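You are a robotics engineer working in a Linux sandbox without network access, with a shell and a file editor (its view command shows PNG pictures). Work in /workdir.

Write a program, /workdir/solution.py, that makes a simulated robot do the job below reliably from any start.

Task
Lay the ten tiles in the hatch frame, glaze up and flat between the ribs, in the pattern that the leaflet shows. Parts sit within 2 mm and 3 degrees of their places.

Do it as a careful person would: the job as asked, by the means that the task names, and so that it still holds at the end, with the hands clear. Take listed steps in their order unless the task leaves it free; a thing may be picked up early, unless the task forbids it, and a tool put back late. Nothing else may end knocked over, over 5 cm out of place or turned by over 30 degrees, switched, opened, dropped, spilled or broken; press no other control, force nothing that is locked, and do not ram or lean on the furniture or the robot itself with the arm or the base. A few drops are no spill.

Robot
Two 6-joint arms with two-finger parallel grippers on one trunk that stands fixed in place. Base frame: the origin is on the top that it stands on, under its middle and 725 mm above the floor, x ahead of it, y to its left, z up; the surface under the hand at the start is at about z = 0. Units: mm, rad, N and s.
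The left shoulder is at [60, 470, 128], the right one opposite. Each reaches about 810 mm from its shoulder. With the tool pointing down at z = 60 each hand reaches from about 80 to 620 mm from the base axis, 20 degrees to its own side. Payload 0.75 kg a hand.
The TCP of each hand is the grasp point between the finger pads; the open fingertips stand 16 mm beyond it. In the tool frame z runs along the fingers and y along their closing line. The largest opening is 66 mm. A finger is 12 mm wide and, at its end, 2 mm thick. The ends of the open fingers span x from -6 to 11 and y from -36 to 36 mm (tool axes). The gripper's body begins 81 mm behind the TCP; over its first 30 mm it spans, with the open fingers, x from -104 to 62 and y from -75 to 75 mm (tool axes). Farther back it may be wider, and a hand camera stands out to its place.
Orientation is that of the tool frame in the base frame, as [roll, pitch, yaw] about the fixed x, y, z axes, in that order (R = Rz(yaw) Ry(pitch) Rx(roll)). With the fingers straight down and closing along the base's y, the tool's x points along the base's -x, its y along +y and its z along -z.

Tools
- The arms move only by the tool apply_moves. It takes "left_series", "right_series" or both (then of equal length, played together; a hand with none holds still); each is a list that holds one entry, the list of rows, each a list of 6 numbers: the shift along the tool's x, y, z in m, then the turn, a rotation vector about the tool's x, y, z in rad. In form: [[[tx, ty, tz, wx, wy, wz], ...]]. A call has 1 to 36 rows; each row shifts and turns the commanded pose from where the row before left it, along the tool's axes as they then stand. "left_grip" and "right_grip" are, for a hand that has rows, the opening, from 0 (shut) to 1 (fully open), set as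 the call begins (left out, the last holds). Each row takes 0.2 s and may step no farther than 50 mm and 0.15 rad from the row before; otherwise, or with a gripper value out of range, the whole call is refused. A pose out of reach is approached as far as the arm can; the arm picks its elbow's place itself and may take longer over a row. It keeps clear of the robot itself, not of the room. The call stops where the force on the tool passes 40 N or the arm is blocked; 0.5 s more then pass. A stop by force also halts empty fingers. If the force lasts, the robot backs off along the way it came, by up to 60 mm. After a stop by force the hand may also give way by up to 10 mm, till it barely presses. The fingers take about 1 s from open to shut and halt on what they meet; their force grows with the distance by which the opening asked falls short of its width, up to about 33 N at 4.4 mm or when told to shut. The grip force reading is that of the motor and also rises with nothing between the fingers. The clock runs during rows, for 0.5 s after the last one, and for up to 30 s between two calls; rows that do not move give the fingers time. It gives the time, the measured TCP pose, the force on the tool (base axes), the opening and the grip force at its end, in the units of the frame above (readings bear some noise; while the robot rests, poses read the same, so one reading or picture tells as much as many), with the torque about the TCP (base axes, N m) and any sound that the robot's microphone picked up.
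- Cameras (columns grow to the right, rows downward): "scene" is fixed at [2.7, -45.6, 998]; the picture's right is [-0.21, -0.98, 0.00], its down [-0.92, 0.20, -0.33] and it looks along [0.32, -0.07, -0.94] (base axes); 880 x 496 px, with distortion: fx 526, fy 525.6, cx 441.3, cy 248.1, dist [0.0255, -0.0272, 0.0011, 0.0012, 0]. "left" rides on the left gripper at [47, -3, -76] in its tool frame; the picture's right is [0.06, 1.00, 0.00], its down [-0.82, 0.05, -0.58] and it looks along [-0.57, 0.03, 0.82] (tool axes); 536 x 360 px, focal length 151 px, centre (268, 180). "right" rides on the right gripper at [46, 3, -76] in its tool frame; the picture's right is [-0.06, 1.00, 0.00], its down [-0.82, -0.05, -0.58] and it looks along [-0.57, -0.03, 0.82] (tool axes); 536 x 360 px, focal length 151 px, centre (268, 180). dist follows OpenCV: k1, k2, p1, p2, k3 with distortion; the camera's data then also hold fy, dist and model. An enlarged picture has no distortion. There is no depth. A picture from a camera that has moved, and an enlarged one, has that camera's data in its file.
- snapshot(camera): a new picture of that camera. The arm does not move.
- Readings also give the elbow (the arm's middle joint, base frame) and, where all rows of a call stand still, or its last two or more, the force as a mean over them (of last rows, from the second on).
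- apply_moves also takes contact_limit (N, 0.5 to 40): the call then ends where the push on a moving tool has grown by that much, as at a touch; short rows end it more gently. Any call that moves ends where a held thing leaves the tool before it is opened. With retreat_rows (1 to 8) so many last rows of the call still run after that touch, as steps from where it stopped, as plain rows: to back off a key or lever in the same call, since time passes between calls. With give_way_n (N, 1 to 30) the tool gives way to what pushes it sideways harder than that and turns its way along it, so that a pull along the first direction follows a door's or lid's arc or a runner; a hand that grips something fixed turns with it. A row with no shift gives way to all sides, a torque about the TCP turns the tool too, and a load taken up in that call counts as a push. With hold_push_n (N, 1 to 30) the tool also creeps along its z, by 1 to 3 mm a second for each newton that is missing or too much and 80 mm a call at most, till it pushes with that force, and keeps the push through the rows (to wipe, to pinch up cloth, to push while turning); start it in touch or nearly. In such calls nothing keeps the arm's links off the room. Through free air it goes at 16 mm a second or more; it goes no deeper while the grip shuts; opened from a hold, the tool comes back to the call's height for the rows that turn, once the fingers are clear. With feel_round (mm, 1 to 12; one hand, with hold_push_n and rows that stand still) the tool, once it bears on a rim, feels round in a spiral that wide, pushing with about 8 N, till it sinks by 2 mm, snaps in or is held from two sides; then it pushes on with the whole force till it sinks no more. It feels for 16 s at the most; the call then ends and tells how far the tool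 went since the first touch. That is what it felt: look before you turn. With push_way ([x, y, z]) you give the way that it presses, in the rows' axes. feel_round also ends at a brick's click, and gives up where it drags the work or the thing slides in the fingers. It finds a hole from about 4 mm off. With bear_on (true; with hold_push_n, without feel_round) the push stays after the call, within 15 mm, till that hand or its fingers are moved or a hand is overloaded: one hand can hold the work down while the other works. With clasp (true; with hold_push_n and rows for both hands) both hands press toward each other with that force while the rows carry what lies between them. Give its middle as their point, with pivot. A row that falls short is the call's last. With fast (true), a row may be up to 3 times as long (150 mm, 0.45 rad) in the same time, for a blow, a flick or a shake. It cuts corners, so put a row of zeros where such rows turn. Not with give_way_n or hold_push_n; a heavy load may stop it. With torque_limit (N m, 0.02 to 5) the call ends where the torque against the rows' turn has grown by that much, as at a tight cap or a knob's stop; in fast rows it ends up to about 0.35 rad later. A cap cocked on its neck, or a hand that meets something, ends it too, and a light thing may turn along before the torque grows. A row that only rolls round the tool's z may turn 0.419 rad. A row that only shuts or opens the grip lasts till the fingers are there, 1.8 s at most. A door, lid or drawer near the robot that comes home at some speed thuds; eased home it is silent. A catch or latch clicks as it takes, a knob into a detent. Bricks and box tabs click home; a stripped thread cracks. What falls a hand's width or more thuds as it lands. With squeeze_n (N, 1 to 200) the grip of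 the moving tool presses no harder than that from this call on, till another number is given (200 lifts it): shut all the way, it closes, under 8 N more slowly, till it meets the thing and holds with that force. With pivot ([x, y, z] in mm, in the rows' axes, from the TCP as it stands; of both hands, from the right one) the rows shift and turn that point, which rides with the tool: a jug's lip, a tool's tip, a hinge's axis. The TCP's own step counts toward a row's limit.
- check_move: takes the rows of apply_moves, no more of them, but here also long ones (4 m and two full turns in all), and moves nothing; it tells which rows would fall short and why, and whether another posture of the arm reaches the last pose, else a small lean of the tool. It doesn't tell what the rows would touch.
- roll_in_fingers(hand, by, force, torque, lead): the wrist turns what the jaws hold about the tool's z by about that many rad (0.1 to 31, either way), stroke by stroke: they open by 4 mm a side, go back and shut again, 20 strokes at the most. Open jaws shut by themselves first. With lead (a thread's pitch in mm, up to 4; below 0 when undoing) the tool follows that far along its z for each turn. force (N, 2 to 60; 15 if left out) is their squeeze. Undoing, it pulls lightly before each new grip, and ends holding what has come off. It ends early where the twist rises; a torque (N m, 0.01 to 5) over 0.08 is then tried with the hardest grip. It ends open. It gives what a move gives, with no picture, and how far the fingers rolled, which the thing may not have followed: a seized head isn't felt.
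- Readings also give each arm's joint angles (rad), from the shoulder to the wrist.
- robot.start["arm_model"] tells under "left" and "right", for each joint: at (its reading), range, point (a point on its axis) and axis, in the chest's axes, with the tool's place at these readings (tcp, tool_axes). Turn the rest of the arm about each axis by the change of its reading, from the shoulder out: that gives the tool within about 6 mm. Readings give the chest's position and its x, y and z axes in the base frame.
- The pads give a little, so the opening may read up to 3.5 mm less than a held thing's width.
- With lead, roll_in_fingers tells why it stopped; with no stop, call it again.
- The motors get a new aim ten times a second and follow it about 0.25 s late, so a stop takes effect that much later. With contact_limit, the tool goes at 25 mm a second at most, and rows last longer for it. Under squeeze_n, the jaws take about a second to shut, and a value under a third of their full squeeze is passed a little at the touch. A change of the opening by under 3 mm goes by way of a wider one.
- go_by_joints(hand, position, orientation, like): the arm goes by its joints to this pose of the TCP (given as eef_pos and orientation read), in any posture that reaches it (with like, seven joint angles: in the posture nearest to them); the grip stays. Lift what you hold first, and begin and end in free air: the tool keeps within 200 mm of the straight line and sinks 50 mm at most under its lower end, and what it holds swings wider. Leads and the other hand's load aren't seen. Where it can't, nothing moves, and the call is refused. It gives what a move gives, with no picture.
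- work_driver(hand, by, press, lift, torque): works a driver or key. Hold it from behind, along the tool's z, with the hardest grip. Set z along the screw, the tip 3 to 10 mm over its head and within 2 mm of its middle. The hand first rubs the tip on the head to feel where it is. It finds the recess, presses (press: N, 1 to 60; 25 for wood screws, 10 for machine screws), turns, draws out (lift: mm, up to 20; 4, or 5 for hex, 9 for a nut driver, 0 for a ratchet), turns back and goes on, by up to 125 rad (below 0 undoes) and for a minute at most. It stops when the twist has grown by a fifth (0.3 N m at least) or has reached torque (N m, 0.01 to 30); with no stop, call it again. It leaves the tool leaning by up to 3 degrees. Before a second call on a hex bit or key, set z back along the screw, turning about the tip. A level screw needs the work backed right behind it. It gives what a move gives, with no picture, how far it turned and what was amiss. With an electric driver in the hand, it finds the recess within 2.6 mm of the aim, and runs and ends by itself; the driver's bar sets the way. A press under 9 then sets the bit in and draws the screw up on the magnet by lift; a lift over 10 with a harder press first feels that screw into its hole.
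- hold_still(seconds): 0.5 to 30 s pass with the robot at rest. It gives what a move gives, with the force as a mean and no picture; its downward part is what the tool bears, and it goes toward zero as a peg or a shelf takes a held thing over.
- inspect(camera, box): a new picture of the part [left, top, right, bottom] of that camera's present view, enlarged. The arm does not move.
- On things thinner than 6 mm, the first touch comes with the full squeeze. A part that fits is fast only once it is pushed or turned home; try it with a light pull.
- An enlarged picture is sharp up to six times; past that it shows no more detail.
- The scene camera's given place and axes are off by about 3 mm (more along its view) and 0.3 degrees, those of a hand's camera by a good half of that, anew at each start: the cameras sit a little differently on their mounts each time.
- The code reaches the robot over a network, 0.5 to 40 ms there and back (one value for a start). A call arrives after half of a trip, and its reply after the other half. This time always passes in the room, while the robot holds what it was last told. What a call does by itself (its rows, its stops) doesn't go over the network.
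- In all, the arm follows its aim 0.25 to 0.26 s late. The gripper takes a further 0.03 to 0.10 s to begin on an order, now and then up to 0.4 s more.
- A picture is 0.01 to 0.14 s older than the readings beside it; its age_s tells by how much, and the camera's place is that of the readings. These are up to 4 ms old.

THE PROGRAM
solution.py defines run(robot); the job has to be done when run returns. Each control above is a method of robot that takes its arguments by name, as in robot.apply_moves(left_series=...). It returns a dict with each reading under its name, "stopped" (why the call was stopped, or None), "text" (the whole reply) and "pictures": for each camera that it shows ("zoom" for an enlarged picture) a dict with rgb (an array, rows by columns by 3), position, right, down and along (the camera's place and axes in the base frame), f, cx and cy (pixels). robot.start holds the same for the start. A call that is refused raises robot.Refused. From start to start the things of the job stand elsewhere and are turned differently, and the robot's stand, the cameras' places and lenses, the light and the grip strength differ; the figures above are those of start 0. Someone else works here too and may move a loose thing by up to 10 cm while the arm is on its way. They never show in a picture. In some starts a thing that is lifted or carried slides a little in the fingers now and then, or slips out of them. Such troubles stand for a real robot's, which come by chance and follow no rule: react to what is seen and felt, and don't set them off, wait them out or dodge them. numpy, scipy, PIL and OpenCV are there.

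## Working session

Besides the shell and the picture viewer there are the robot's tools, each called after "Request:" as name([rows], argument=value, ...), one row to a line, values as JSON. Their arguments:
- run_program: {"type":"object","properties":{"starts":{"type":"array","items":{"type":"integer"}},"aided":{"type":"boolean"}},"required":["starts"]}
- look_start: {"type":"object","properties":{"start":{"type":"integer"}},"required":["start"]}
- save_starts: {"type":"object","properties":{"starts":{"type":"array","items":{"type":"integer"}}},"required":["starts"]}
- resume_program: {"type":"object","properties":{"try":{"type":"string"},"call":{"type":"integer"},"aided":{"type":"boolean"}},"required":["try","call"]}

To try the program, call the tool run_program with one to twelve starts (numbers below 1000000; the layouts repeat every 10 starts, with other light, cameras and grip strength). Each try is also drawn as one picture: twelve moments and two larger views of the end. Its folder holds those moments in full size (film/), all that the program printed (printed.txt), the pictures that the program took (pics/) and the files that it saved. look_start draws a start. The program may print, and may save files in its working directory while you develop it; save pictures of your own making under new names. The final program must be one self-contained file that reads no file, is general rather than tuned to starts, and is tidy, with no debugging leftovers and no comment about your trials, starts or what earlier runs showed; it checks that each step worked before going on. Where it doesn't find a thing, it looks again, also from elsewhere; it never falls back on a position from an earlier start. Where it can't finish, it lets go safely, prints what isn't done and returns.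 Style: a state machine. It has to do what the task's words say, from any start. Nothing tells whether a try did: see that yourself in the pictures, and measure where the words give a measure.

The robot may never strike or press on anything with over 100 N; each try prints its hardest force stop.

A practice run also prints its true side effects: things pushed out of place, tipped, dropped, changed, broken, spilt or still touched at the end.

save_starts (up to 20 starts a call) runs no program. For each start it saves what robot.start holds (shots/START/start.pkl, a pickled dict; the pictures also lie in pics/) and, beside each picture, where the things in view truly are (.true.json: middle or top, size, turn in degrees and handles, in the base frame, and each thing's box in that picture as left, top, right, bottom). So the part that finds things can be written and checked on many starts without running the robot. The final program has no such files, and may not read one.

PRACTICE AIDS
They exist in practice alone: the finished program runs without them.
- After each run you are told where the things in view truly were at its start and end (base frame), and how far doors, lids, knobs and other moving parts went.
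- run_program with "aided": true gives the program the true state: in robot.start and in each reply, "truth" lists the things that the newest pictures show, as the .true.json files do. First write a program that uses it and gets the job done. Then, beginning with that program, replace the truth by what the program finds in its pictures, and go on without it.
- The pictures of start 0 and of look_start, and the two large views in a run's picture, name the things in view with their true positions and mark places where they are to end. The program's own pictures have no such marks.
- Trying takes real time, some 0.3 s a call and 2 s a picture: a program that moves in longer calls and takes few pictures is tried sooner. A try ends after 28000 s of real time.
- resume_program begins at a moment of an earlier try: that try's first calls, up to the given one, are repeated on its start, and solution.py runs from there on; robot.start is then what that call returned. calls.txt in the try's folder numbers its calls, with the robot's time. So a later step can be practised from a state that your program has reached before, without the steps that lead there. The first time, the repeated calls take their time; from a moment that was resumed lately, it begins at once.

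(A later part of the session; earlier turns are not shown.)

```bash
cd /workdir; cat src/c_fit.py
```

```text
# ---------------------------------------------------------------- fitting outlines to pictures

# Points on a thing's edges, 1 mm apart, the edges' ways, their outward sides, weights and a detector.
Edges = namedtuple("Edges", "points ways sides weights detect")
# The pose in the camera's axes, its covariance, and how many points were seen and agree.
Fit = namedtuple("Fit", "pose spread seen agree")
STRIDE = 0.5  # px between the samples across an edge
PITCH = 6.0  # px between the places where an edge is crossed
SCATTER = 1.0  # px; more than one point's noise, since neighbouring points share their errors
UP = np.array([0.0, 0.0, 1.0])


def spread_of(shift, height, tilt, yaw):
    return np.diag(np.array([shift, shift, height, tilt, tilt, yaw], float) ** 2)


def sound(fit, share, least):
    return fit.agree >= max(least, share * fit.seen)


def merit(fit):
    return fit.agree - 0.6 * fit.seen


def surprise(T, expected, spread):
    """The squared distance of a pose from the one expected, in units of its covariance."""
    error = twist_of(inverse(expected) @ T)
    return error @ np.linalg.solve(spread, error)


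def slope_of(profiles):
    return gaussian_filter1d(profiles, 1.5, axis=1, order=1, truncate=3) / STRIDE


def light_of(rgb):
    return (rgb / 255) ** 2.2


def either_side(signal, scales):
    """The means of a signal over some 2 mm inside and outside of each sample."""
    inside, outside = np.zeros_like(signal), np.zeros_like(signal)
    for k, scale in enumerate(scales):
        near, far = (int(round(v)) for v in np.array([0.4, 2.2]) * max(scale, 1.5) / STRIDE)
        window = np.r_[np.zeros(far + near + 1), np.ones(far - near) / (far - near)]
        inside[k], outside[k] = (np.convolve(np.nan_to_num(signal[k]), w, "same") for w in (window, window[::-1]))
    return inside, outside


# A detector takes the colours across an edge and the px per mm. It gives a response that peaks
# at the edge, and a gate from 0 to 1 for how well the surroundings suit that edge.

def brightening(profiles, _):
    return slope_of(np.log(profiles.mean(2) + 30)) / 0.07, 1.0


def shade_end(profiles, _):
    """The end of a dark wall. What is lighter than the ground before it counts as that ground."""
    log = np.log(profiles.mean(2) + 30)
    ground = np.nan_to_num(np.fmax.reduce(log[:, :log.shape[1] // 3], 1, keepdims=True), nan=9)
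    return slope_of(np.minimum(log, ground + 0.08)) / 0.04, 1.0


def band_end(profiles, scales):
    """The end of a light band; thin lines don't count."""
    log = np.log(profiles.mean(2) + 30)
    bands = [grey_opening(np.nan_to_num(row), int(2.6 * scale / STRIDE) + 1) for row, scale in zip(log, scales)]
    return -slope_of(bands + 0 * log) / 0.07, 1.0


def light_line(profiles, scales):
    log = np.log(profiles.mean(2) + 30)
    widths = np.maximum(1.1, 0.6 * scales) / STRIDE
    return np.array([-gaussian_filter1d(row, width, order=2, truncate=3) * width ** 2 / 0.02
                     for row, width in zip(log, widths)]), 1.0


def black_end(profiles, scales):
    light = light_of(profiles).mean(2) + 0.006
    inside, outside = either_side(light, scales)
    gate = np.clip((outside / (inside + 1e-6) - 1.1) / 0.5, 0, 1)
    return slope_of(light) / np.nan_to_num(light).mean(1, keepdims=True).clip(0.01) / 0.08, gate


def face_end(profiles, _):
    """The end of a smooth face, be it darker or, where it mirrors a lamp, lighter than what follows."""
    change = np.sqrt((slope_of(np.log(profiles + 25)) ** 2).mean(2))
    known = np.nan_to_num(change, nan=1)
    grain = 3 * np.percentile(known[:, :known.shape[1] // 2], 30) + 0.015
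    before = np.roll(maximum_filter1d(known, 17, axis=1), 15, axis=1)
    return change / grain, np.clip(2 - before / grain, 0, 1)


def tint_end(glaze, grey):
    """A detector for the end of a glaze's tint, which neither shadows nor reflections change much."""
    def tint_of(rgb):
        light = light_of(rgb) / grey
        return light - light.mean(-1, keepdims=True)

    strength = np.linalg.norm(tint_of(glaze)) + 1e-4
    hue = tint_of(glaze) / strength

    def detect(profiles, scales):
        tint = tint_of(profiles) / strength
        off_hue = np.abs(tint @ np.cross(hue, np.ones(3) / np.sqrt(3)))
        signal = np.maximum(0, tint @ hue - np.maximum(0, 1.5 * off_hue - 0.2))
        inside, outside = either_side(signal, scales)
        return -slope_of(signal) / 0.06, np.clip(((inside - outside) / (inside + 0.05) - 0.25) / 0.35, 0, 1)
    return detect


def thinned(picture, T, edges):
    """The edge points that are in the picture, evenly spaced there."""
    at = picture.project(T, edges.points)
    run = np.cumsum(np.linalg.norm(picture.project(T, edges.points + edges.ways) - at, axis=1))
    keep = (np.diff(run // PITCH, prepend=0) > 0) & (edges.weights > 0)
    keep &= ((at > 0) & (at < picture.hidden.shape[::-1])).all(1)
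    return Edges(*(part[keep] for part in edges[:4]), edges.detect)


def cross_edges(picture, T, edges, reach):
    """Looks across each edge point. Gives the pixel shift per twist, and the candidates:
    for each its point's number, its offset in px and its strength."""
    at = picture.project(T, edges.points)
    tangent = picture.project(T, edges.points + edges.ways) - at
    tangent /= np.linalg.norm(tangent, axis=1)[:, None]
    normal = np.c_[-tangent[:, 1], tangent[:, 0]]
    scales = ((picture.project(T, edges.points + edges.sides) - at) * normal).sum(1)
    normal *= np.where(scales < 0, -1, 1)[:, None]
    steps = np.arange(-reach - 14, reach + 14.1, STRIDE)
    pixels = (at[:, None, None] + steps[:, None, None] * normal[:, None, None]
              + np.linspace(-0.6, 0.6, 7)[:, None] * PITCH * tangent[:, None, None])
    profiles = picture.sample(pixels.reshape(len(at), -1, 2)).reshape(len(at), -1, 7, 3).mean(2)
    response, gate = edges.detect(profiles, np.clip(np.abs(scales), 0.3, 5))
    strength = np.nan_to_num(np.maximum(response, 0) / (1 + np.abs(response)) * gate)
    a, b, c = response[:, :-2], response[:, 1:-1], response[:, 2:]
    i, k = np.nonzero((b > a) & (b >= c) & (strength[:, 1:-1] > 0.15) & (np.abs(steps[1:-1]) <= reach))
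    offsets = steps[k + 1] + STRIDE * 0.5 * (a - c)[i, k] / (a - 2 * b + c)[i, k]
    X = carry(T, edges.points)
    pull = np.c_[normal, -(normal * X[:, :2]).sum(1) / X[:, 2]] * picture.f[0] / X[:, 2:] @ T[:3, :3]
    seen = np.isfinite(response[:, len(steps) // 2])
    return np.c_[pull, np.cross(edges.points, pull)], i, offsets, strength[i, k + 1], seen


def fit_outline(picture, start, spread, edges_at, reaches):
    """The pose near `start` (covariance `spread`) at which the most edge points agree with the
    picture. edges_at(T) lists the edges to be seen at the pose T."""
    root, T, rng = np.linalg.cholesky(spread), start, np.random.default_rng(0)
    for reach in reaches:
        rows, offsets, strengths, worths, owners, seen = [], [], [], [], [], 0
        for edges in edges_at(T):
            edges = thinned(picture, T, edges)
            if len(edges.points):
                J, i, offset, strength, visible = cross_edges(picture, T, edges, reach)
                rows.append(J[i] @ root)
                offsets.append(offset)
                strengths.append(strength)
                worths.append(edges.weights[i])
                owners.append(i + 10000 * len(rows))
                seen += edges.weights[visible].sum()
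        if sum(map(len, rows)) < 6:
            return Fit(start, spread, seen, 0)
        A, d, w, worths, owners = map(np.concatenate, (rows, offsets, strengths, worths, owners))
        prior = np.linalg.solve(root, twist_of(inverse(T) @ start))
        d, w = d - A @ prior, w * worths

        def score(X, width):
            return np.exp(-0.5 * ((X @ A.T - d) / width) ** 2) @ w - 0.5 * (X ** 2).sum(1)

        picks = rng.choice(len(d), (1500 if reach > 4 else 50, 7), p=w ** 2 / (w ** 2).sum())
        B = A[picks].transpose(0, 2, 1)
        X = np.linalg.solve(B @ A[picks] + 0.25 * np.eye(6), B @ d[picks][..., None])[..., 0]
        X = np.vstack([-prior, X[np.argsort(-score(X, 1.2))[:25]]])
        for width in (1.5, 1.2, 1.0, 0.8, 0.8, 0.8):
            trust = w * np.exp(-0.5 * ((X @ A.T - d) / width) ** 2) / SCATTER ** 2
            H = (A.T * trust[:, None]) @ A + np.eye(6)
            X = np.linalg.solve(H, ((trust * d) @ A)[..., None])[..., 0]
        best = score(X, 0.8).argmax()
        T = T @ twist(root @ (X[best] + prior))
    close = np.abs(A @ X[best] - d) < 1.2
    agree = sum(dict(zip(owners[close], worths[close])).values())
    return Fit(T, root @ np.linalg.inv(H[best]) @ root.T, seen, agree)


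def box_points(colour, margin=0.0):
    half = np.array(SIZES[colour]) / 2 + margin
    return np.vstack([corners(half), corners(half, THICK)])


def cover(picture, tiles, margin):
    """A mask of what some tiles hide, given as (colour, pose in the camera's axes)."""
    mask = np.zeros(picture.hidden.shape, np.uint8)
    for colour, T in tiles:
        pixels = picture.project(T, box_points(colour, margin))
        cv2.fillConvexPoly(mask, cv2.convexHull(np.round(pixels).astype(np.int32)), 1)
    return mask > 0


def glaze_of(picture, T, colour):
    """The colour that the picture shows on a tile at the pose T; None if too little is seen."""
    half = np.array(SIZES[colour]) / 2 - 2.5
    x, y = np.meshgrid(np.linspace(-half[0], half[0], 24), np.linspace(-half[1], half[1], 14))
    rgb = picture.sample(picture.project(T, np.dstack([x, y, 0 * x + THICK]))).reshape(-1, 3)
    rgb = rgb[np.isfinite(rgb[:, 0])]
    return np.median(rgb, 0) if len(rgb) > 25 else None


def edges_of(segments, eye, inset):
    """Points on level edges, their ways, outward sides, and the slant at which `eye` sees them:
    above zero it looks over the edge from inside."""
    points, ways = along(segments, 1.0, inset)
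    sides = np.cross(ways, UP)
    return points, ways, sides, ((points - eye) * sides).sum(1) / (eye[2] - points[:, 2])


def tile_edges(picture, T, colour, near=0.15):
    """A tile's rounded top edge, and the white border of a square one. The sides that face the
    camera are less sharp, and have the weight `near`."""
    glaze, eye, half = glaze_of(picture, T, colour), inverse(T)[:3, 3], np.array(SIZES[colour]) / 2
    if glaze is None:
        return []
    points, ways, sides, slant = edges_of(outline(half, THICK), eye, 2.5)
    inward = 0.08 + ROUNDING * (1 + slant - np.hypot(1, slant)) * np.where(slant > 0, 1, 0.5)
    far = slant > -0.06

    def group(inward, weights, detect):
        return Edges(points - inward[:, None] * sides, ways, sides, weights, detect)

    if colour == "black":
        inside, outside = picture.sample(picture.project(T, [points - 3 * sides, points + 2 * sides])).mean(2)
        dark = far & ~(inside > outside)
        return [group(inward + 0.07, 0.6 * dark, black_end),
                group(np.where(dark, inward + 0.27, ROUNDING - 0.1), np.where(far, 1 - 0.6 * dark, 2 * near), face_end)]
    groups = [group(inward, np.where(far, 1, near), tint_end(glaze, picture.grey()))]
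    if half[0] == half[1]:
        points, ways, sides, _ = edges_of(outline(half - BORDER, THICK), eye, 2.5)
        groups.append(Edges(points, ways, sides, np.ones(len(points)), light_line))
    return groups


def fit_tile(picture, colour, start, spread, reaches=(14, 4, 3)):
    return fit_outline(picture, start, spread, lambda T: tile_edges(picture, T, colour), reaches)


def frame_edges(picture, T, laid):
    """Ribs, rim and the tiles `laid`, given as (colour, pose in the frame)."""
    eye = inverse(T)[:3, 3]
    covered = cover(picture, [(colour, T @ place) for colour, place in laid], 1.0)

    def clear(points, ways, sides, weights, detect):
        u = np.clip(np.round(picture.project(T, points)).astype(int), 0, np.array(covered.shape[::-1]) - 1)
        return Edges(points, ways, sides, weights * ~covered[u[:, 1], u[:, 0]], detect)

    points, ways, sides, slant = edges_of([((*a, CREST), (*b, CREST)) for a, b in RIBS], eye, 0)
    between_crossings = np.abs((points * ways).sum(1) % 26 - 13) < 10
    groups = [clear(points, ways, sides, 1.0 * between_crossings, light_line)]
    points, ways, sides, slant = edges_of(outline(INNER, WALL), eye, 4)
    groups.append(clear(points, ways, sides, np.clip(slant / 0.2, 0, 1), shade_end))
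    points, ways, sides, slant = edges_of(outline(OUTER, RIM), eye, 4)
    groups.append(clear(points, ways, sides, np.full(len(points), 0.3), band_end))
    for colour, place in laid:
        R = place[:3, :3].T
        groups += [Edges(carry(place, e.points), e.ways @ R, e.sides @ R, 0.3 * e.weights, e.detect)
                   for e in tile_edges(picture, T @ place, colour, near=0)]
    return groups


def fit_frame(picture, start, spread, laid=(), reaches=(14, 5, 3)):
    return fit_outline(picture, start, spread, lambda T: frame_edges(picture, T, laid), reaches)


def sweep_frame(picture, start, spread, seed):
    """Searches widely for the pose at which the frame's lines run along edges of the picture."""
    field = edge_field(np.log(picture.rgb + 10), picture.hidden, 1.0)
    points, ways = along(frame_lines(), 9)
    rng, mean = np.random.default_rng(seed), np.zeros(6)
    for blur, count in zip((14, 11, 8, 6, 5, 4, 3, 2, 1.5), (5000, *[1200] * 8)):
        draws = rng.multivariate_normal(mean, spread, count)
        R = (start[:3, :3] @ turn(draws[:, 3:])).transpose(0, 2, 1)
        X, E = points @ R + carry(start, draws[:, :3])[:, None], ways @ R
        u = X[..., :2] / np.maximum(X[..., 2:], 1.0)
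        t = E[..., :2] - u * E[..., 2:]
        g = cv2.remap(cv2.GaussianBlur(field, (0, 0), blur),
                      (u * picture.f + picture.centre).astype(np.float32), None, cv2.INTER_LINEAR)
        scores = -((g[..., 0] * (t[..., 0] ** 2 - t[..., 1] ** 2) + g[..., 1] * 2 * t[..., 0] * t[..., 1])
                   / (t ** 2).sum(-1)).sum(1)
        best = draws[np.argsort(-scores)[:40]]
        mean = best[:6].mean(0)
        spread = 1.2 * (best - mean).T @ (best - mean) / len(best)
    return start @ twist(mean)


# ---------------------------------------------------------------- the fingers in the picture

# A hand's axes: origin between the fingertips, x to the camera's side, y along the closing line,
# z up the fingers.
HAND = pose((2.3, 0, 16), np.diag([1.0, -1.0, -1.0]))  # in the tool's axes


def finger_line(gap, side):
    """A finger's outline in the hand's axes: knuckle, back, tip, inner edge and root."""
    points = np.array([[21, 55, 60], [21, 20, 57], [13, 20, 40], [5, 1.8, 0], [5, 0, 0],
                       [-5, 0, 0], [-23.5, 5.5, 50], [-60, 0, 80], [-60, 300, 80], [5, 300, 70]])
    return (points + [0, gap / 2, 0]) * [1, side, 1]


def hide_fingers(picture, mount, gap):
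    mask = np.zeros(picture.hidden.shape, np.uint8)
    for side in (-1, 1):
        pixels = picture.project(inverse(mount), finger_line(gap, side))
        cv2.fillPoly(mask, [np.round(pixels).astype(np.int32)], 1)
    picture.hidden = cv2.dilate(mask, np.ones((5, 5))) > 0


def fit_fingers(picture, mount, gap):
    """The hand's pose in the camera's axes, from the outline of its fingertips."""
    groups = []
    for side in (-1, 1):
        back, outer, a, b, inner = finger_line(gap, side)[2:7]
        for segment, weight in (((outer + 0.4 * (back - outer), outer), 0.5), ((a, b), 1),
                                ((b, b + 0.5 * (inner - b)), 0.5)):
            points, ways = along([segment], 1.0, inset=1.5)
            sides = side * np.cross(ways, points - mount[:3, 3])
            sides /= np.linalg.norm(sides, axis=1)[:, None]
            groups.append(Edges(points, ways, sides, np.full(len(points), weight), brightening))
    return fit_outline(picture, inverse(mount), spread_of(3, 3, 0.003, 0.003), lambda T: groups, (45, 8, 3))
```

```bash
cd /workdir; cat src/d_arm.py src/e_plan.py
```

```text
# ---------------------------------------------------------------- the arms

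JOINTS = [0, 1, 3, 4, 5, 6]  # of the seven angles that are read, these move
OPEN = 66.0
WRIST = (0, 0, 216)  # in the hand's axes
REACH = 601.0  # of the wrist from the shoulder, with the elbow still a little bent
EASY_REACH = 580.0
TRAVEL = 45.0  # height of the fingertips on the way
CLOSE_VIEW = [103, 0, 433, 222]  # the part of a hand's picture that shows the work
TIP_VIEW = [198, 110, 338, 204]


class Chain:
    """An arm's geometry as the robot gives it, from the joints to the hand."""

    def __init__(self, start, name):
        model, chest = start["arm_model"][name], np.array(start["chest position"], float)
        self.at = np.array(model["at"])[JOINTS]
        self.points = np.array(model["point"])[JOINTS] + chest
        self.axes = np.array(model["axis"], float)[JOINTS]
        self.axes /= np.linalg.norm(self.axes, axis=1)[:, None]
        self.limits = np.array(model["range"])[JOINTS]
        u, _, vt = np.linalg.svd(np.array(model["tool_axes"]).T)
        self.hand = pose(np.array(model["tcp"]) + chest, u @ vt) @ HAND

    def forward(self, q):
        """The hand's pose, and where each joint's axis lies and points."""
        T, points, axes = np.eye(4), [], []
        for point, axis, R in zip(self.points, self.axes, turn(self.axes * (q - self.at)[:, None])):
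            points.append(carry(T, point))
            axes.append(T[:3, :3] @ axis)
            T = T @ pose(point - R @ point, R)
        return T @ self.hand, np.array(points), np.array(axes)

    def jacobian(self, q, point=None):
        """Shift of a point that rides with the hand, and the hand's turn, for each joint."""
        T, points, axes = self.forward(q)
        point = T[:3, 3] if point is None else point
        return T, np.vstack([np.cross(axes, point - points).T, axes.T])

    def solve(self, target, q):
        """The joint angles near q for a pose of the hand; None if there are none."""
        weights = np.array([1, 1, 1, 300, 300, 300])
        for _ in range(40):
            T, J = self.jacobian(q)
            error = weights * np.r_[target[:3, 3] - T[:3, 3], turn_of(target[:3, :3] @ T[:3, :3].T)]
            if np.abs(error).max() < 0.005:
                return q
            J *= weights[:, None]
            step = np.linalg.solve(J.T @ J + 4 * np.eye(6), J.T @ error)
            q = q + step * min(1, 0.5 / np.abs(step).max())
        return None

    def posture(self, target, q):
        """Joint angles for any pose of the hand that points about downward, or None."""
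        def bearing(T):
            return np.arctan2(*(T[:2, 3] - self.points[0, :2])[::-1])

        if np.linalg.norm(carry(target, WRIST) - self.points[1]) > REACH:
            return None
        now, q = self.forward(q)[0], q.copy()
        swing = wrapped(bearing(target) - bearing(now))
        q[0] += np.sign(self.axes[0, 2]) * swing
        q[5] += np.sign(self.axes[5, 2]) * (yaw_of(target) - yaw_of(now) - swing)
        q = self.solve(target, q)
        return None if q is None else wrapped(q)

    def load(self, q):
        """A measure of the torque that the arm's weight puts on each joint."""
        T, points, axes = self.forward(q)
        masses = [((points[1] + points[2]) / 2, 2), ((points[2] + points[4]) / 2, 3),
                  (0.65 * points[4] + 0.35 * T[:3, 3], 6)]
        return np.array([sum(np.cross(UP, at - points[j]) @ axes[j] for at, reach in masses if j < reach)
                         for j in range(6)]) / 1000


class Calibration:
    """How the true joint angles differ from those read: an offset each and a bend under load.
    A Kalman filter learns both from the things that the hand's camera sees on the table."""

    def __init__(self, chain):
        self.chain = chain
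        self.state = np.zeros(12)
        self.spread = np.diag(np.r_[0.02, 0.02, 0.03, 0.04, 0.05, 0.04, 0, 0.02, 0.04, 0.05, 0.05, 0] ** 2)

    def true(self, q):
        return q + self.state[:6] + self.state[6:] * self.chain.load(q)

    def read(self, true):
        q = true - self.state[:6]
        for _ in range(2):
            q = q + true - self.true(q)
        return q

    def hand(self, q):
        return self.chain.forward(self.true(q))[0]

    def effect(self, q, place):
        """How a thing seen at `place` seems to move, in its own axes, with each state."""
        J = np.kron(np.eye(2), place[:3, :3].T) @ self.chain.jacobian(self.true(q), place[:3, 3])[1]
        return np.hstack([J, J * self.chain.load(q)])

    def doubt(self, q, place):
        J = self.effect(q, place)
        return J @ self.spread @ J.T + spread_of(1.0, 0.8, 0.008, 0.008)

    def learn(self, q, in_hand, place, spread):
        """A thing that lies at `place` was seen at `in_hand`, both together within `spread`."""
        self.spread = self.spread + np.diag(np.r_[np.full(6, 0.001), np.zeros(6)] ** 2)
        before, noise = self.state, spread + spread_of(0.7, 0.5, 0.005, 0.005)
        for _ in range(2):
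            seen = self.hand(q) @ in_hand
            J = self.effect(q, seen)
            error = twist_of(inverse(seen) @ place) + J @ (self.state - before)
            S = J @ self.spread @ J.T + noise
            S = S + noise * max(0, error @ np.linalg.solve(S, error) / 8 - 1)
            gain = self.spread @ J.T @ np.linalg.inv(S)
            self.state = before + gain @ error
        self.spread = self.spread - gain @ J @ self.spread


class Friction:
    """How far each joint comes to rest from its command. A Kalman filter learns it move by move.

    Its state is, in groups of six: the error of the commanded pose as it is kept here; each joint's
    sag under load; its dead band; the band's growth with load; its overshoot after a long way;
    and a remainder that holds only nearby."""

    NOISE = np.radians([0.1, 0.18, 0.25, 0.1, 0.14, 0.14])
    NEARBY = np.radians(0.15)

    def __init__(self, chain):
        self.chain, self.pivot = chain, None
        self.state = np.radians([[0] * 6, [0, 1.45, 0.9, 0, 0, 0], [0.16, 0.57, 0.55, 0.13, 0.15, 0.12],
                                 [0, 0.66, 0, 0, 0, 0], [0, 0.07, 0.15, 0, 0, 0], [0] * 6]).ravel()
        self.spread = np.diag(np.radians([[0] * 6, [0, 0.2, 0.5, 0, 0, 0], [0.04, 0.15, 0.1, 0.04, 0.04, 0.04],
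                                          [0, 0.2, 0, 0, 0, 0], [0.05, 0.1, 0.1, 0.05, 0.05, 0.05],
                                          [0.15] * 6]).ravel() ** 2)

    def terms(self, q, change):
        load, way = self.chain.load(q), np.clip(change / np.radians(0.02), -1, 1)
        parts = (load, -way, -way * np.abs(load), np.tanh(change / 0.1), np.ones(6))
        return np.hstack([np.diag(part) for part in parts])

    def command(self, q, change=np.zeros(6)):
        """The command that ends a change of the joints at q; without a change, that keeps them there."""
        return q - self.terms(q, change) @ self.state[6:]

    def doubt_command(self, hand, shift):
        self.pivot = hand[:3, 3]
        self.spread[:6], self.spread[:, :6] = 0, 0
        self.spread[:6, :6] = spread_of(shift, shift, 0.003 * shift, 0.003 * shift)

    def learn(self, start, q, end):
        """A move from `start` to q ended at `end`. Gives the correction of the commanded pose."""
        change, miss = q - start, end - q
        kept = np.r_[np.ones(30), np.full(6, np.exp(-np.abs(change).max() / 0.7 - 0.03))]
        self.state = self.state * kept
        self.spread = self.spread * np.outer(kept, kept) + np.diag(1 - kept ** 2) * self.NEARBY ** 2
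        moved = (end - start) * np.sign(change) > np.radians(0.03)
        used = (np.abs(change) > np.radians(0.02)) & (moved | (miss * change < 0))
        H = np.hstack([np.linalg.pinv(self.chain.jacobian(q, self.pivot)[1]), self.terms(q, change)])[used]
        S = H @ self.spread @ H.T + np.diag(self.NOISE[used] ** 2)
        S += np.diag(np.maximum(0, miss[used] ** 2 / 6 - np.diag(S)))
        gain = self.spread @ H.T @ np.linalg.inv(S)
        self.state, self.spread = self.state + gain @ miss[used], self.spread - gain @ H @ self.spread
        correction = pose(self.pivot) @ twist(self.state[:6]) @ pose(-self.pivot)
        self.state[:6] = 0
        return correction


class Halted(Exception):
    """The robot ended a move early."""


class Arm:
    """Moves one hand to poses in the base frame, and takes its pictures.

    The joints stick: each trails its command by a band of friction. A move therefore aims that
    far past its end and then relaxes to the middle of the band, where the joint stays put."""

    def __init__(self, robot, name):
        self.robot, self.name = robot, name
        self.chain = Chain(robot.start, name)
        self.calibration, self.friction = Calibration(self.chain), Friction(self.chain)
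        self.shoulder = pose(self.chain.points[1])
        self.note(robot.start)
        self.command = self.chain.forward(self.friction.command(self.q))[0]
        self.friction.doubt_command(self.command, 3.0)
        self.mount = inverse(self.hand()) @ Picture(robot.start["pictures"][name]).place
        self.knows_fingers = False

    def note(self, reply):
        tool = pose(reply[self.name + "_eef_pos"],
                    Rotation.from_euler("xyz", reply[self.name + "_orientation"]).as_matrix())
        rough = np.array(reply[self.name + "_joint angles"])[JOINTS]
        exact = self.chain.solve(tool @ HAND, rough)
        self.q = rough if exact is None else exact
        self.gap = reply[self.name + "_finger_gap"]

    def hand(self):
        return self.calibration.hand(self.q)

    def camera(self):
        return self.hand() @ self.mount

    def look(self, box=CLOSE_VIEW):
        if box is None:
            picture = Picture(self.robot.snapshot(camera=self.name)["pictures"][self.name])
        else:
            picture = Picture(self.robot.inspect(camera=self.name, box=box)["pictures"]["zoom"])
        hide_fingers(picture, self.mount, self.gap)
        return picture

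    def find_fingers(self):
        """Measures where the camera truly sits, from the open fingertips in its picture."""
        if self.knows_fingers or self.gap < OPEN - 2:
            return
        picture = self.look(TIP_VIEW)
        picture.hidden[:] = False
        fit = fit_fingers(picture, self.mount, OPEN)
        if sound(fit, 0.88, 30):
            self.mount, self.knows_fingers = inverse(fit.pose), True

    def joints(self, target, margin=0.03):
        """The readings at which the hand is at `target`, or None if it can't get there."""
        true = self.chain.posture(target, self.calibration.true(self.q))
        if true is None:
            return None
        q = self.calibration.read(true)
        inside = (q > self.chain.limits[:, 0] + margin) & (q < self.chain.limits[:, 1] - margin)
        return q if inside.all() else None

    def play(self, poses, opening=None):
        """Commands the hand, as the readings know it, through some poses."""
        rows = []
        for target in poses:
            step = twist_of(inverse(self.command @ inverse(HAND)) @ target @ inverse(HAND))
            count = int(max(np.linalg.norm(step[:3]) / 49, np.linalg.norm(step[3:]) / 0.148)) + 1
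            for k in range(count):
                shift = turn(-step[3:] * k / count) @ step[:3] / count
                rows.append([*map(float, shift / 1000), *map(float, step[3:] / count)])
            self.command = target
        grip = {} if opening is None else {self.name + "_grip": float(np.clip(opening / OPEN, 0, 1))}
        for part in np.array_split(np.array(rows), (len(rows) + 35) // 36):
            reply = self.robot.apply_moves(**{self.name + "_series": [part.tolist()]}, **grip)
            self.note(reply)
            if reply["stopped"]:
                self.halt(reply["stopped"])

    def halt(self, reason):
        """After a stop, the robot counts its rows from where the hand is."""
        self.command = self.chain.forward(self.q)[0]
        self.friction.doubt_command(self.command, 7.0)
        raise Halted(reason)

    def grip(self, opening):
        self.play([self.command] * (2 + int(abs(opening - self.gap) / 12)), opening)

    def way_to(self, q, speed):
        """Commands that lead to the readings q in a straight line that keeps off the arm's own base."""
        change = q - self.q
        ends = [self.chain.forward(k)[0] for k in (self.q, q)]
        length = np.linalg.norm(ends[1][:3, 3] - ends[0][:3, 3])
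        count = int(max(length / speed, np.abs(change).max() / 0.55) * 1.25 / 0.2) + 1
        least = min(250, *(apart(end, self.shoulder) for end in ends))
        poses = []
        for share in np.sin(np.arange(1, count + 1) / count * np.pi / 2) ** 1.5:
            between = self.q + share * change
            position = ends[0][:3, 3] + share * (ends[1][:3, 3] - ends[0][:3, 3])
            outward = position[:2] - self.shoulder[:2, 3]
            position[:2] += outward * max(0, least / np.linalg.norm(outward) - 1)
            aim = self.chain.forward(self.friction.command(between, change))[0]
            aim[:3, 3] += position - self.chain.forward(between)[0][:3, 3]
            poses.append(aim)
        return poses + poses[-1:]

    def drive(self, q, speed=170.0, opening=None, touching=False):
        start = self.q
        self.play(self.way_to(q, speed) + [self.chain.forward(self.friction.command(q))[0]], opening)
        if np.linalg.norm((self.chain.forward(self.q)[0] - self.chain.forward(q)[0])[:3, 3]) > 40:
            self.halt("the arm fell short")
        if not touching:
            self.command = self.friction.learn(start, q, self.q) @ self.command

    def aim(self, target):
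        q = self.joints(target)
        if q is None:
            raise Halted("out of reach")
        return q

    def go(self, target, speed=170.0, opening=None, touching=False):
        self.drive(self.aim(target), speed, opening, touching)

    def rub(self, target, strokes):
        """Presses on the way to `target` and swings the wrist, which draws the fingertips about."""
        q = self.aim(target)
        pressing = self.friction.command(q, q - self.q)
        J = self.chain.jacobian(self.calibration.true(q))[1][:2, 3:5]
        swings = [np.r_[0, 0, 0, np.linalg.solve(J, stroke), 0] for stroke in strokes]
        self.play(self.way_to(q, 20) + [self.chain.forward(pressing + swing)[0] for swing in swings])

    def error(self, target):
        hand = self.hand()
        return np.r_[target[:3, 3] - hand[:3, 3], turn_of(target[:3, :3] @ hand[:3, :3].T)]

    def is_at(self, target, shift, height, tilt, yaw):
        return (np.abs(self.error(target)) < [shift, shift, height, tilt, tilt, yaw]).all()

    def settle(self, target, shift, height, tilt=0.015, yaw=0.005, tries=8):
        """Corrects till the hand is within the given bounds of `target`. The wrist has the least
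        friction, so it does all that it can; the big joints move only where they must."""
        bounds = np.array([shift, shift, height, tilt, tilt, yaw])
        for _ in range(tries):
            error = self.error(target) / bounds
            if np.abs(error).max() < 1:
                return
            J = self.chain.jacobian(self.calibration.true(self.q))[1] / bounds[:, None]
            weights = np.array([5, 5, 2, 1, 1, 5])
            for big in ([], [0], [1], [2], [0, 1], [0, 2], [1, 2], [0, 1, 2]):
                moving, change = big + [3, 4, 5], np.zeros(6)
                change[moving] = np.linalg.lstsq(weights[:, None] * J[:, moving], weights * error, None)[0]
                if np.abs(error - J @ change).max() < 0.8:
                    break
            self.drive(self.q + np.clip(change, -0.1, 0.1), 40)

    def rise(self, height, leeway=4.0):
        """Lifts the fingertips to a height, drawing in where the arm is too short for that."""
        hand = self.hand()
        if hand[2, 3] < height - leeway:
            self.go(self.within_reach(raised(hand, height - hand[2, 3])), 120)

    def within_reach(self, target):
        target = target.copy()
        wrist = carry(target, WRIST) - self.shoulder[:3, 3]
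        allowed = np.sqrt((REACH - 3) ** 2 - wrist[2] ** 2)
        target[:2, 3] -= wrist[:2] * max(0, 1 - allowed / np.linalg.norm(wrist[:2]))
        return target

    def leaning(self, target):
        """The pose, leant a little about the fingertips where that spares the arm a full stretch."""
        wrist = carry(target, WRIST) - self.shoulder[:3, 3]
        angle = np.clip((np.linalg.norm(wrist) - EASY_REACH) / WRIST[2], 0, 0.07)
        axis = np.cross(wrist, UP) / np.linalg.norm(wrist[:2])
        return pose(target[:3, 3], turn(angle * axis) @ target[:3, :3])

    def travel(self, target, opening=None):
        """Goes to `target` over everything that lies on the table."""
        unsure = 2.5 * np.sqrt(self.calibration.doubt(self.q, flat(*target[:2, 3], 0))[2, 2])
        clear = TRAVEL + unsure
        if apart(self.hand(), target) > 25:
            self.rise(clear, 8)
        self.go(self.within_reach(raised(target, max(0, clear - target[2, 3]))), opening=opening)


# ---------------------------------------------------------------- what lies where, and how to take it

DEPTH = 5.0  # how far the fingertips reach down a tile's side
BODY = [(x, side * y, 97) for x, y in ((-104, 35), (-25, 75), (25, 75), (75, 25)) for side in (-1, 1)]
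RELAY_COST = 4.5  # of passing a tile to the other arm by way of the table

Tile = namedtuple("Tile", "colour place")
# The hand's pose in the tile's axes, and the tile's width between the fingers.
Grip = namedtuple("Grip", "hand width")


def alike(colour, place):
    """The poses in which a tile looks the same as at `place`."""
    square = SIZES[colour][0] == SIZES[colour][1]
    return [place @ flat(0, 0, k * QUARTER) for k in range(0, 4, 1 if square else 2)]


def grips(colour):
    for k in range(4):
        width = SIZES[colour][1 - k % 2]
        if width < OPEN:
            for pitch in (0, 0.14, -0.14, 0.3, -0.3):
                yield Grip(flat(0, 0, k * QUARTER, THICK - DEPTH) @ twist((0, 0, 0, 0, pitch, 0)), width)


def fingertips(hand, gap):
    return carry(hand, [(x, side * (gap / 2 + 1.5), 0) for x in (-6, 0, 6) for side in (-1, 1)])


def strain(arm, hand):
    """How awkward a pose of the hand is: by the arm's stretch, and by how near the gripper's body
    comes to the leaflet at the back, the arm's own base and the trunk."""
    q = arm.joints(hand)
    if q is None or abs(q[5]) > arm.chain.limits[5, 1] - 0.25:
        return np.inf
    body = carry(hand, BODY)[:, :2]
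    excess = [(np.linalg.norm(carry(hand, WRIST) - arm.shoulder[:3, 3]) - 540) / 22,
              (body[:, 0].max() - 470) / 35,
              (150 - np.linalg.norm(body - arm.shoulder[:2, 3], axis=1).min()) / 25,
              (100 - np.linalg.norm(body, axis=1).min()) / 20]
    return (np.maximum(excess, 0) ** 2).sum() + 0.08 * q[5] ** 2


class World:
    """Where the frame and the tiles are believed to be."""

    def __init__(self):
        self.frame = None
        self.loose = []  # tiles, in the base frame
        self.laid = {}  # for each filled slot, the tile's pose in the frame
        self.misleading = []  # tiles that were not there on a closer look
        self.failed_grips = []  # the arm and its hand's pose for each pick that came to nothing

    def laid_tiles(self):
        return [Tile(slot.colour, place) for slot, place in self.laid.items()]

    def lacking(self, colour):
        return sum(slot.colour == colour for slot in SLOTS if slot not in self.laid)

    def complete(self):
        return self.frame is not None and len(self.loose) + len(self.laid) >= len(SLOTS)

    def forget(self, tile):
        self.loose = [other for other in self.loose if other is not tile]

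    def is_laid(self, tile):
        return self.frame is not None and any(
            colour == tile.colour and apart(self.frame @ place, tile.place) < 22
            for colour, place in self.laid_tiles())

    def others(self, tile):
        """All tiles but one, loose or laid, in the base frame."""
        return ([other for other in self.loose if other is not tile]
                + [Tile(colour, self.frame @ place) for colour, place in self.laid_tiles()])

    def is_astray(self, tile):
        """Whether a loose tile lies on the frame or on another tile."""
        return tile.place[2, 3] > 6 or (np.abs((inverse(self.frame) @ tile.place)[:2, 3]) < OUTER).all()

    def blocks(self, tile, slot):
        points = along(outline(np.array(SIZES[tile.colour]) / 2 - 3), 8)[0]
        points = carry(inverse(self.frame @ slot_pose(slot)) @ tile.place, points)
        return self.is_astray(tile) and (np.abs(points[:, :2]) < np.array(SIZES[slot.colour]) / 2).all(1).any()

    def notice(self, plan, slack, trusted):
        """Takes up the loose tiles of a plan; a trusted one overrules what was known."""
        loose = []
        for colour in SIZES:
            seen = [Tile(colour, place) for place in plan.tiles(colour, slack)]
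            seen = sorted((tile for tile in seen if not self.is_laid(tile)), key=lambda tile: sum(
                other.colour == colour and apart(other.place, tile.place) < 20 for other in self.misleading))
            known = [tile for tile in self.loose if tile.colour == colour]
            first, second = (seen, known) if trusted else (known, seen)
            for tile in first:
                second.sort(key=lambda other: -apart(other.place, tile.place))
                if second and apart(second[-1].place, tile.place) < (30 if trusted else 70):
                    second.pop()
            loose += (first + second)[:self.lacking(colour)]
        self.loose = loose

    def guess(self, plan, colour):
        """Tiles that a plan may show besides those known, short of those that misled before."""
        return [Tile(colour, place) for place in plan.guesses(colour, self.others(None))
                if sum(other.colour == colour and apart(other.place, place) < 20 for other in self.misleading) < 2]

    def room(self, points, without=None):
        """For each point, the distance to the nearest thing that stands higher than it."""
        boxes = [(place, np.array(SIZES[colour]) / 2, place[2, 3] + THICK) for colour, place in self.others(without)]
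        boxes += [(self.frame, OUTER, RIDGE), (self.frame @ pose((0, OUTER[1], 0)), (25, 18), RIDGE)]
        room = np.full(points.shape[:-1], np.inf)
        for place, half, top in boxes:
            beyond = np.maximum(np.abs(carry(inverse(place), points)[..., :2]) - half, 0)
            room = np.minimum(room, np.where(points[..., 2] < top, np.linalg.norm(beyond, axis=-1), np.inf))
        return room

    def finger_room(self, tile, grip):
        return self.room(fingertips(tile.place @ grip.hand, grip.width), tile).min()

    def pick_cost(self, arm, tile, grip):
        crowding = max(0, 14 - self.finger_room(tile, grip)) / 2.5
        pitch = np.arccos(min(1, grip.hand[2, 2]))
        return strain(arm, arm.leaning(raised(tile.place @ grip.hand, 12))) + crowding ** 2 + 45 * pitch

    def beside_tiles(self, hand, width):
        """Whether the fingers, holding a tile in its slot, come down on a neighbour."""
        return self.room(fingertips(level(hand, RIM), width + 6)).min() < 2

    def best_goal(self, arm, slot, grip):
        """The cost and the pose in the frame of the best way round to lay a tile so gripped."""
        options = []
        for goal in alike(slot.colour, slot_pose(slot)):
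            hand = goal @ grip.hand
            outlook = np.abs(carry(hand, (60, 0, 0))[:2]) - INNER
            cost = (strain(arm, raised(self.frame @ hand, 20)) + max(0, outlook.max() + 20) / 25
                    + self.beside_tiles(self.frame @ hand, grip.width))
            options.append((cost, goal))
        return min(options, key=lambda option: option[0])

    def best_pick(self, arms, slot):
        """The arm, tile and grip that best fill or clear a slot, and whether that arm lays the tile."""
        tiles = [tile for tile in self.loose if self.blocks(tile, slot)]
        tiles = tiles or [tile for tile in self.loose if tile.colour == slot.colour]
        laying = {arm: [self.best_goal(arm, slot, grip)[0] for grip in grips(slot.colour)] for arm in arms}
        least, best = np.inf, None
        for arm, other in (arms, arms[::-1]):
            relay = RELAY_COST + min(laying[other])
            for tile in tiles:
                for k, grip in enumerate(grips(tile.colour)):
                    direct = laying[arm][k] if tile.colour == slot.colour else np.inf
                    cost = (self.pick_cost(arm, tile, grip) + min(direct, relay) - 30 * self.is_astray(tile)
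                            + sum(failed is arm and apart(hand, tile.place) < 25
                                  and (tile.place @ grip.hand)[:3, 0] @ hand[:3, 0] > 0.9
                                  for failed, hand in self.failed_grips) * 4)
                    if cost < least:
                        least, best = cost, (arm, tile, grip, direct <= relay)
        return best

    def free_place(self, arm, taker, colour, grip):
        """A free place on the table where `arm` can set a tile down and `taker` can pick it up."""
        ring = along(outline(np.array(SIZES[colour]) / 2), 12)[0]
        places = [flat(x, y, yaw) for x in range(130, 440, 15) for y in range(-240, 241, 15)
                  for yaw in np.arange(6) * np.pi / 6]
        places = [place for place in places if max(apart(place, a.shoulder) for a in (arm, taker)) < 590]
        room = self.room(np.array([carry(place, ring) for place in places])).min(1)
        crowding = (np.maximum(0, 40 - room) / 9) ** 2
        rough = [max(0, max(apart(place, a.shoulder) for a in (arm, taker)) - 500) / 25
                 + max(0, 190 - place[0, 3]) / 30 for place in places] + crowding
        least, best = np.inf, None
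        for k in np.argsort(rough)[:25]:
            taking = min(self.pick_cost(taker, Tile(colour, places[k]), option)
                         for option in grips(colour) if option.hand[2, 2] > 0.999)
            for place in alike(colour, places[k]):
                cost = crowding[k] + taking + strain(arm, raised(place @ grip.hand, 20))
                if cost < least and room[k] > 8:
                    least, best = cost, place
        return best
```

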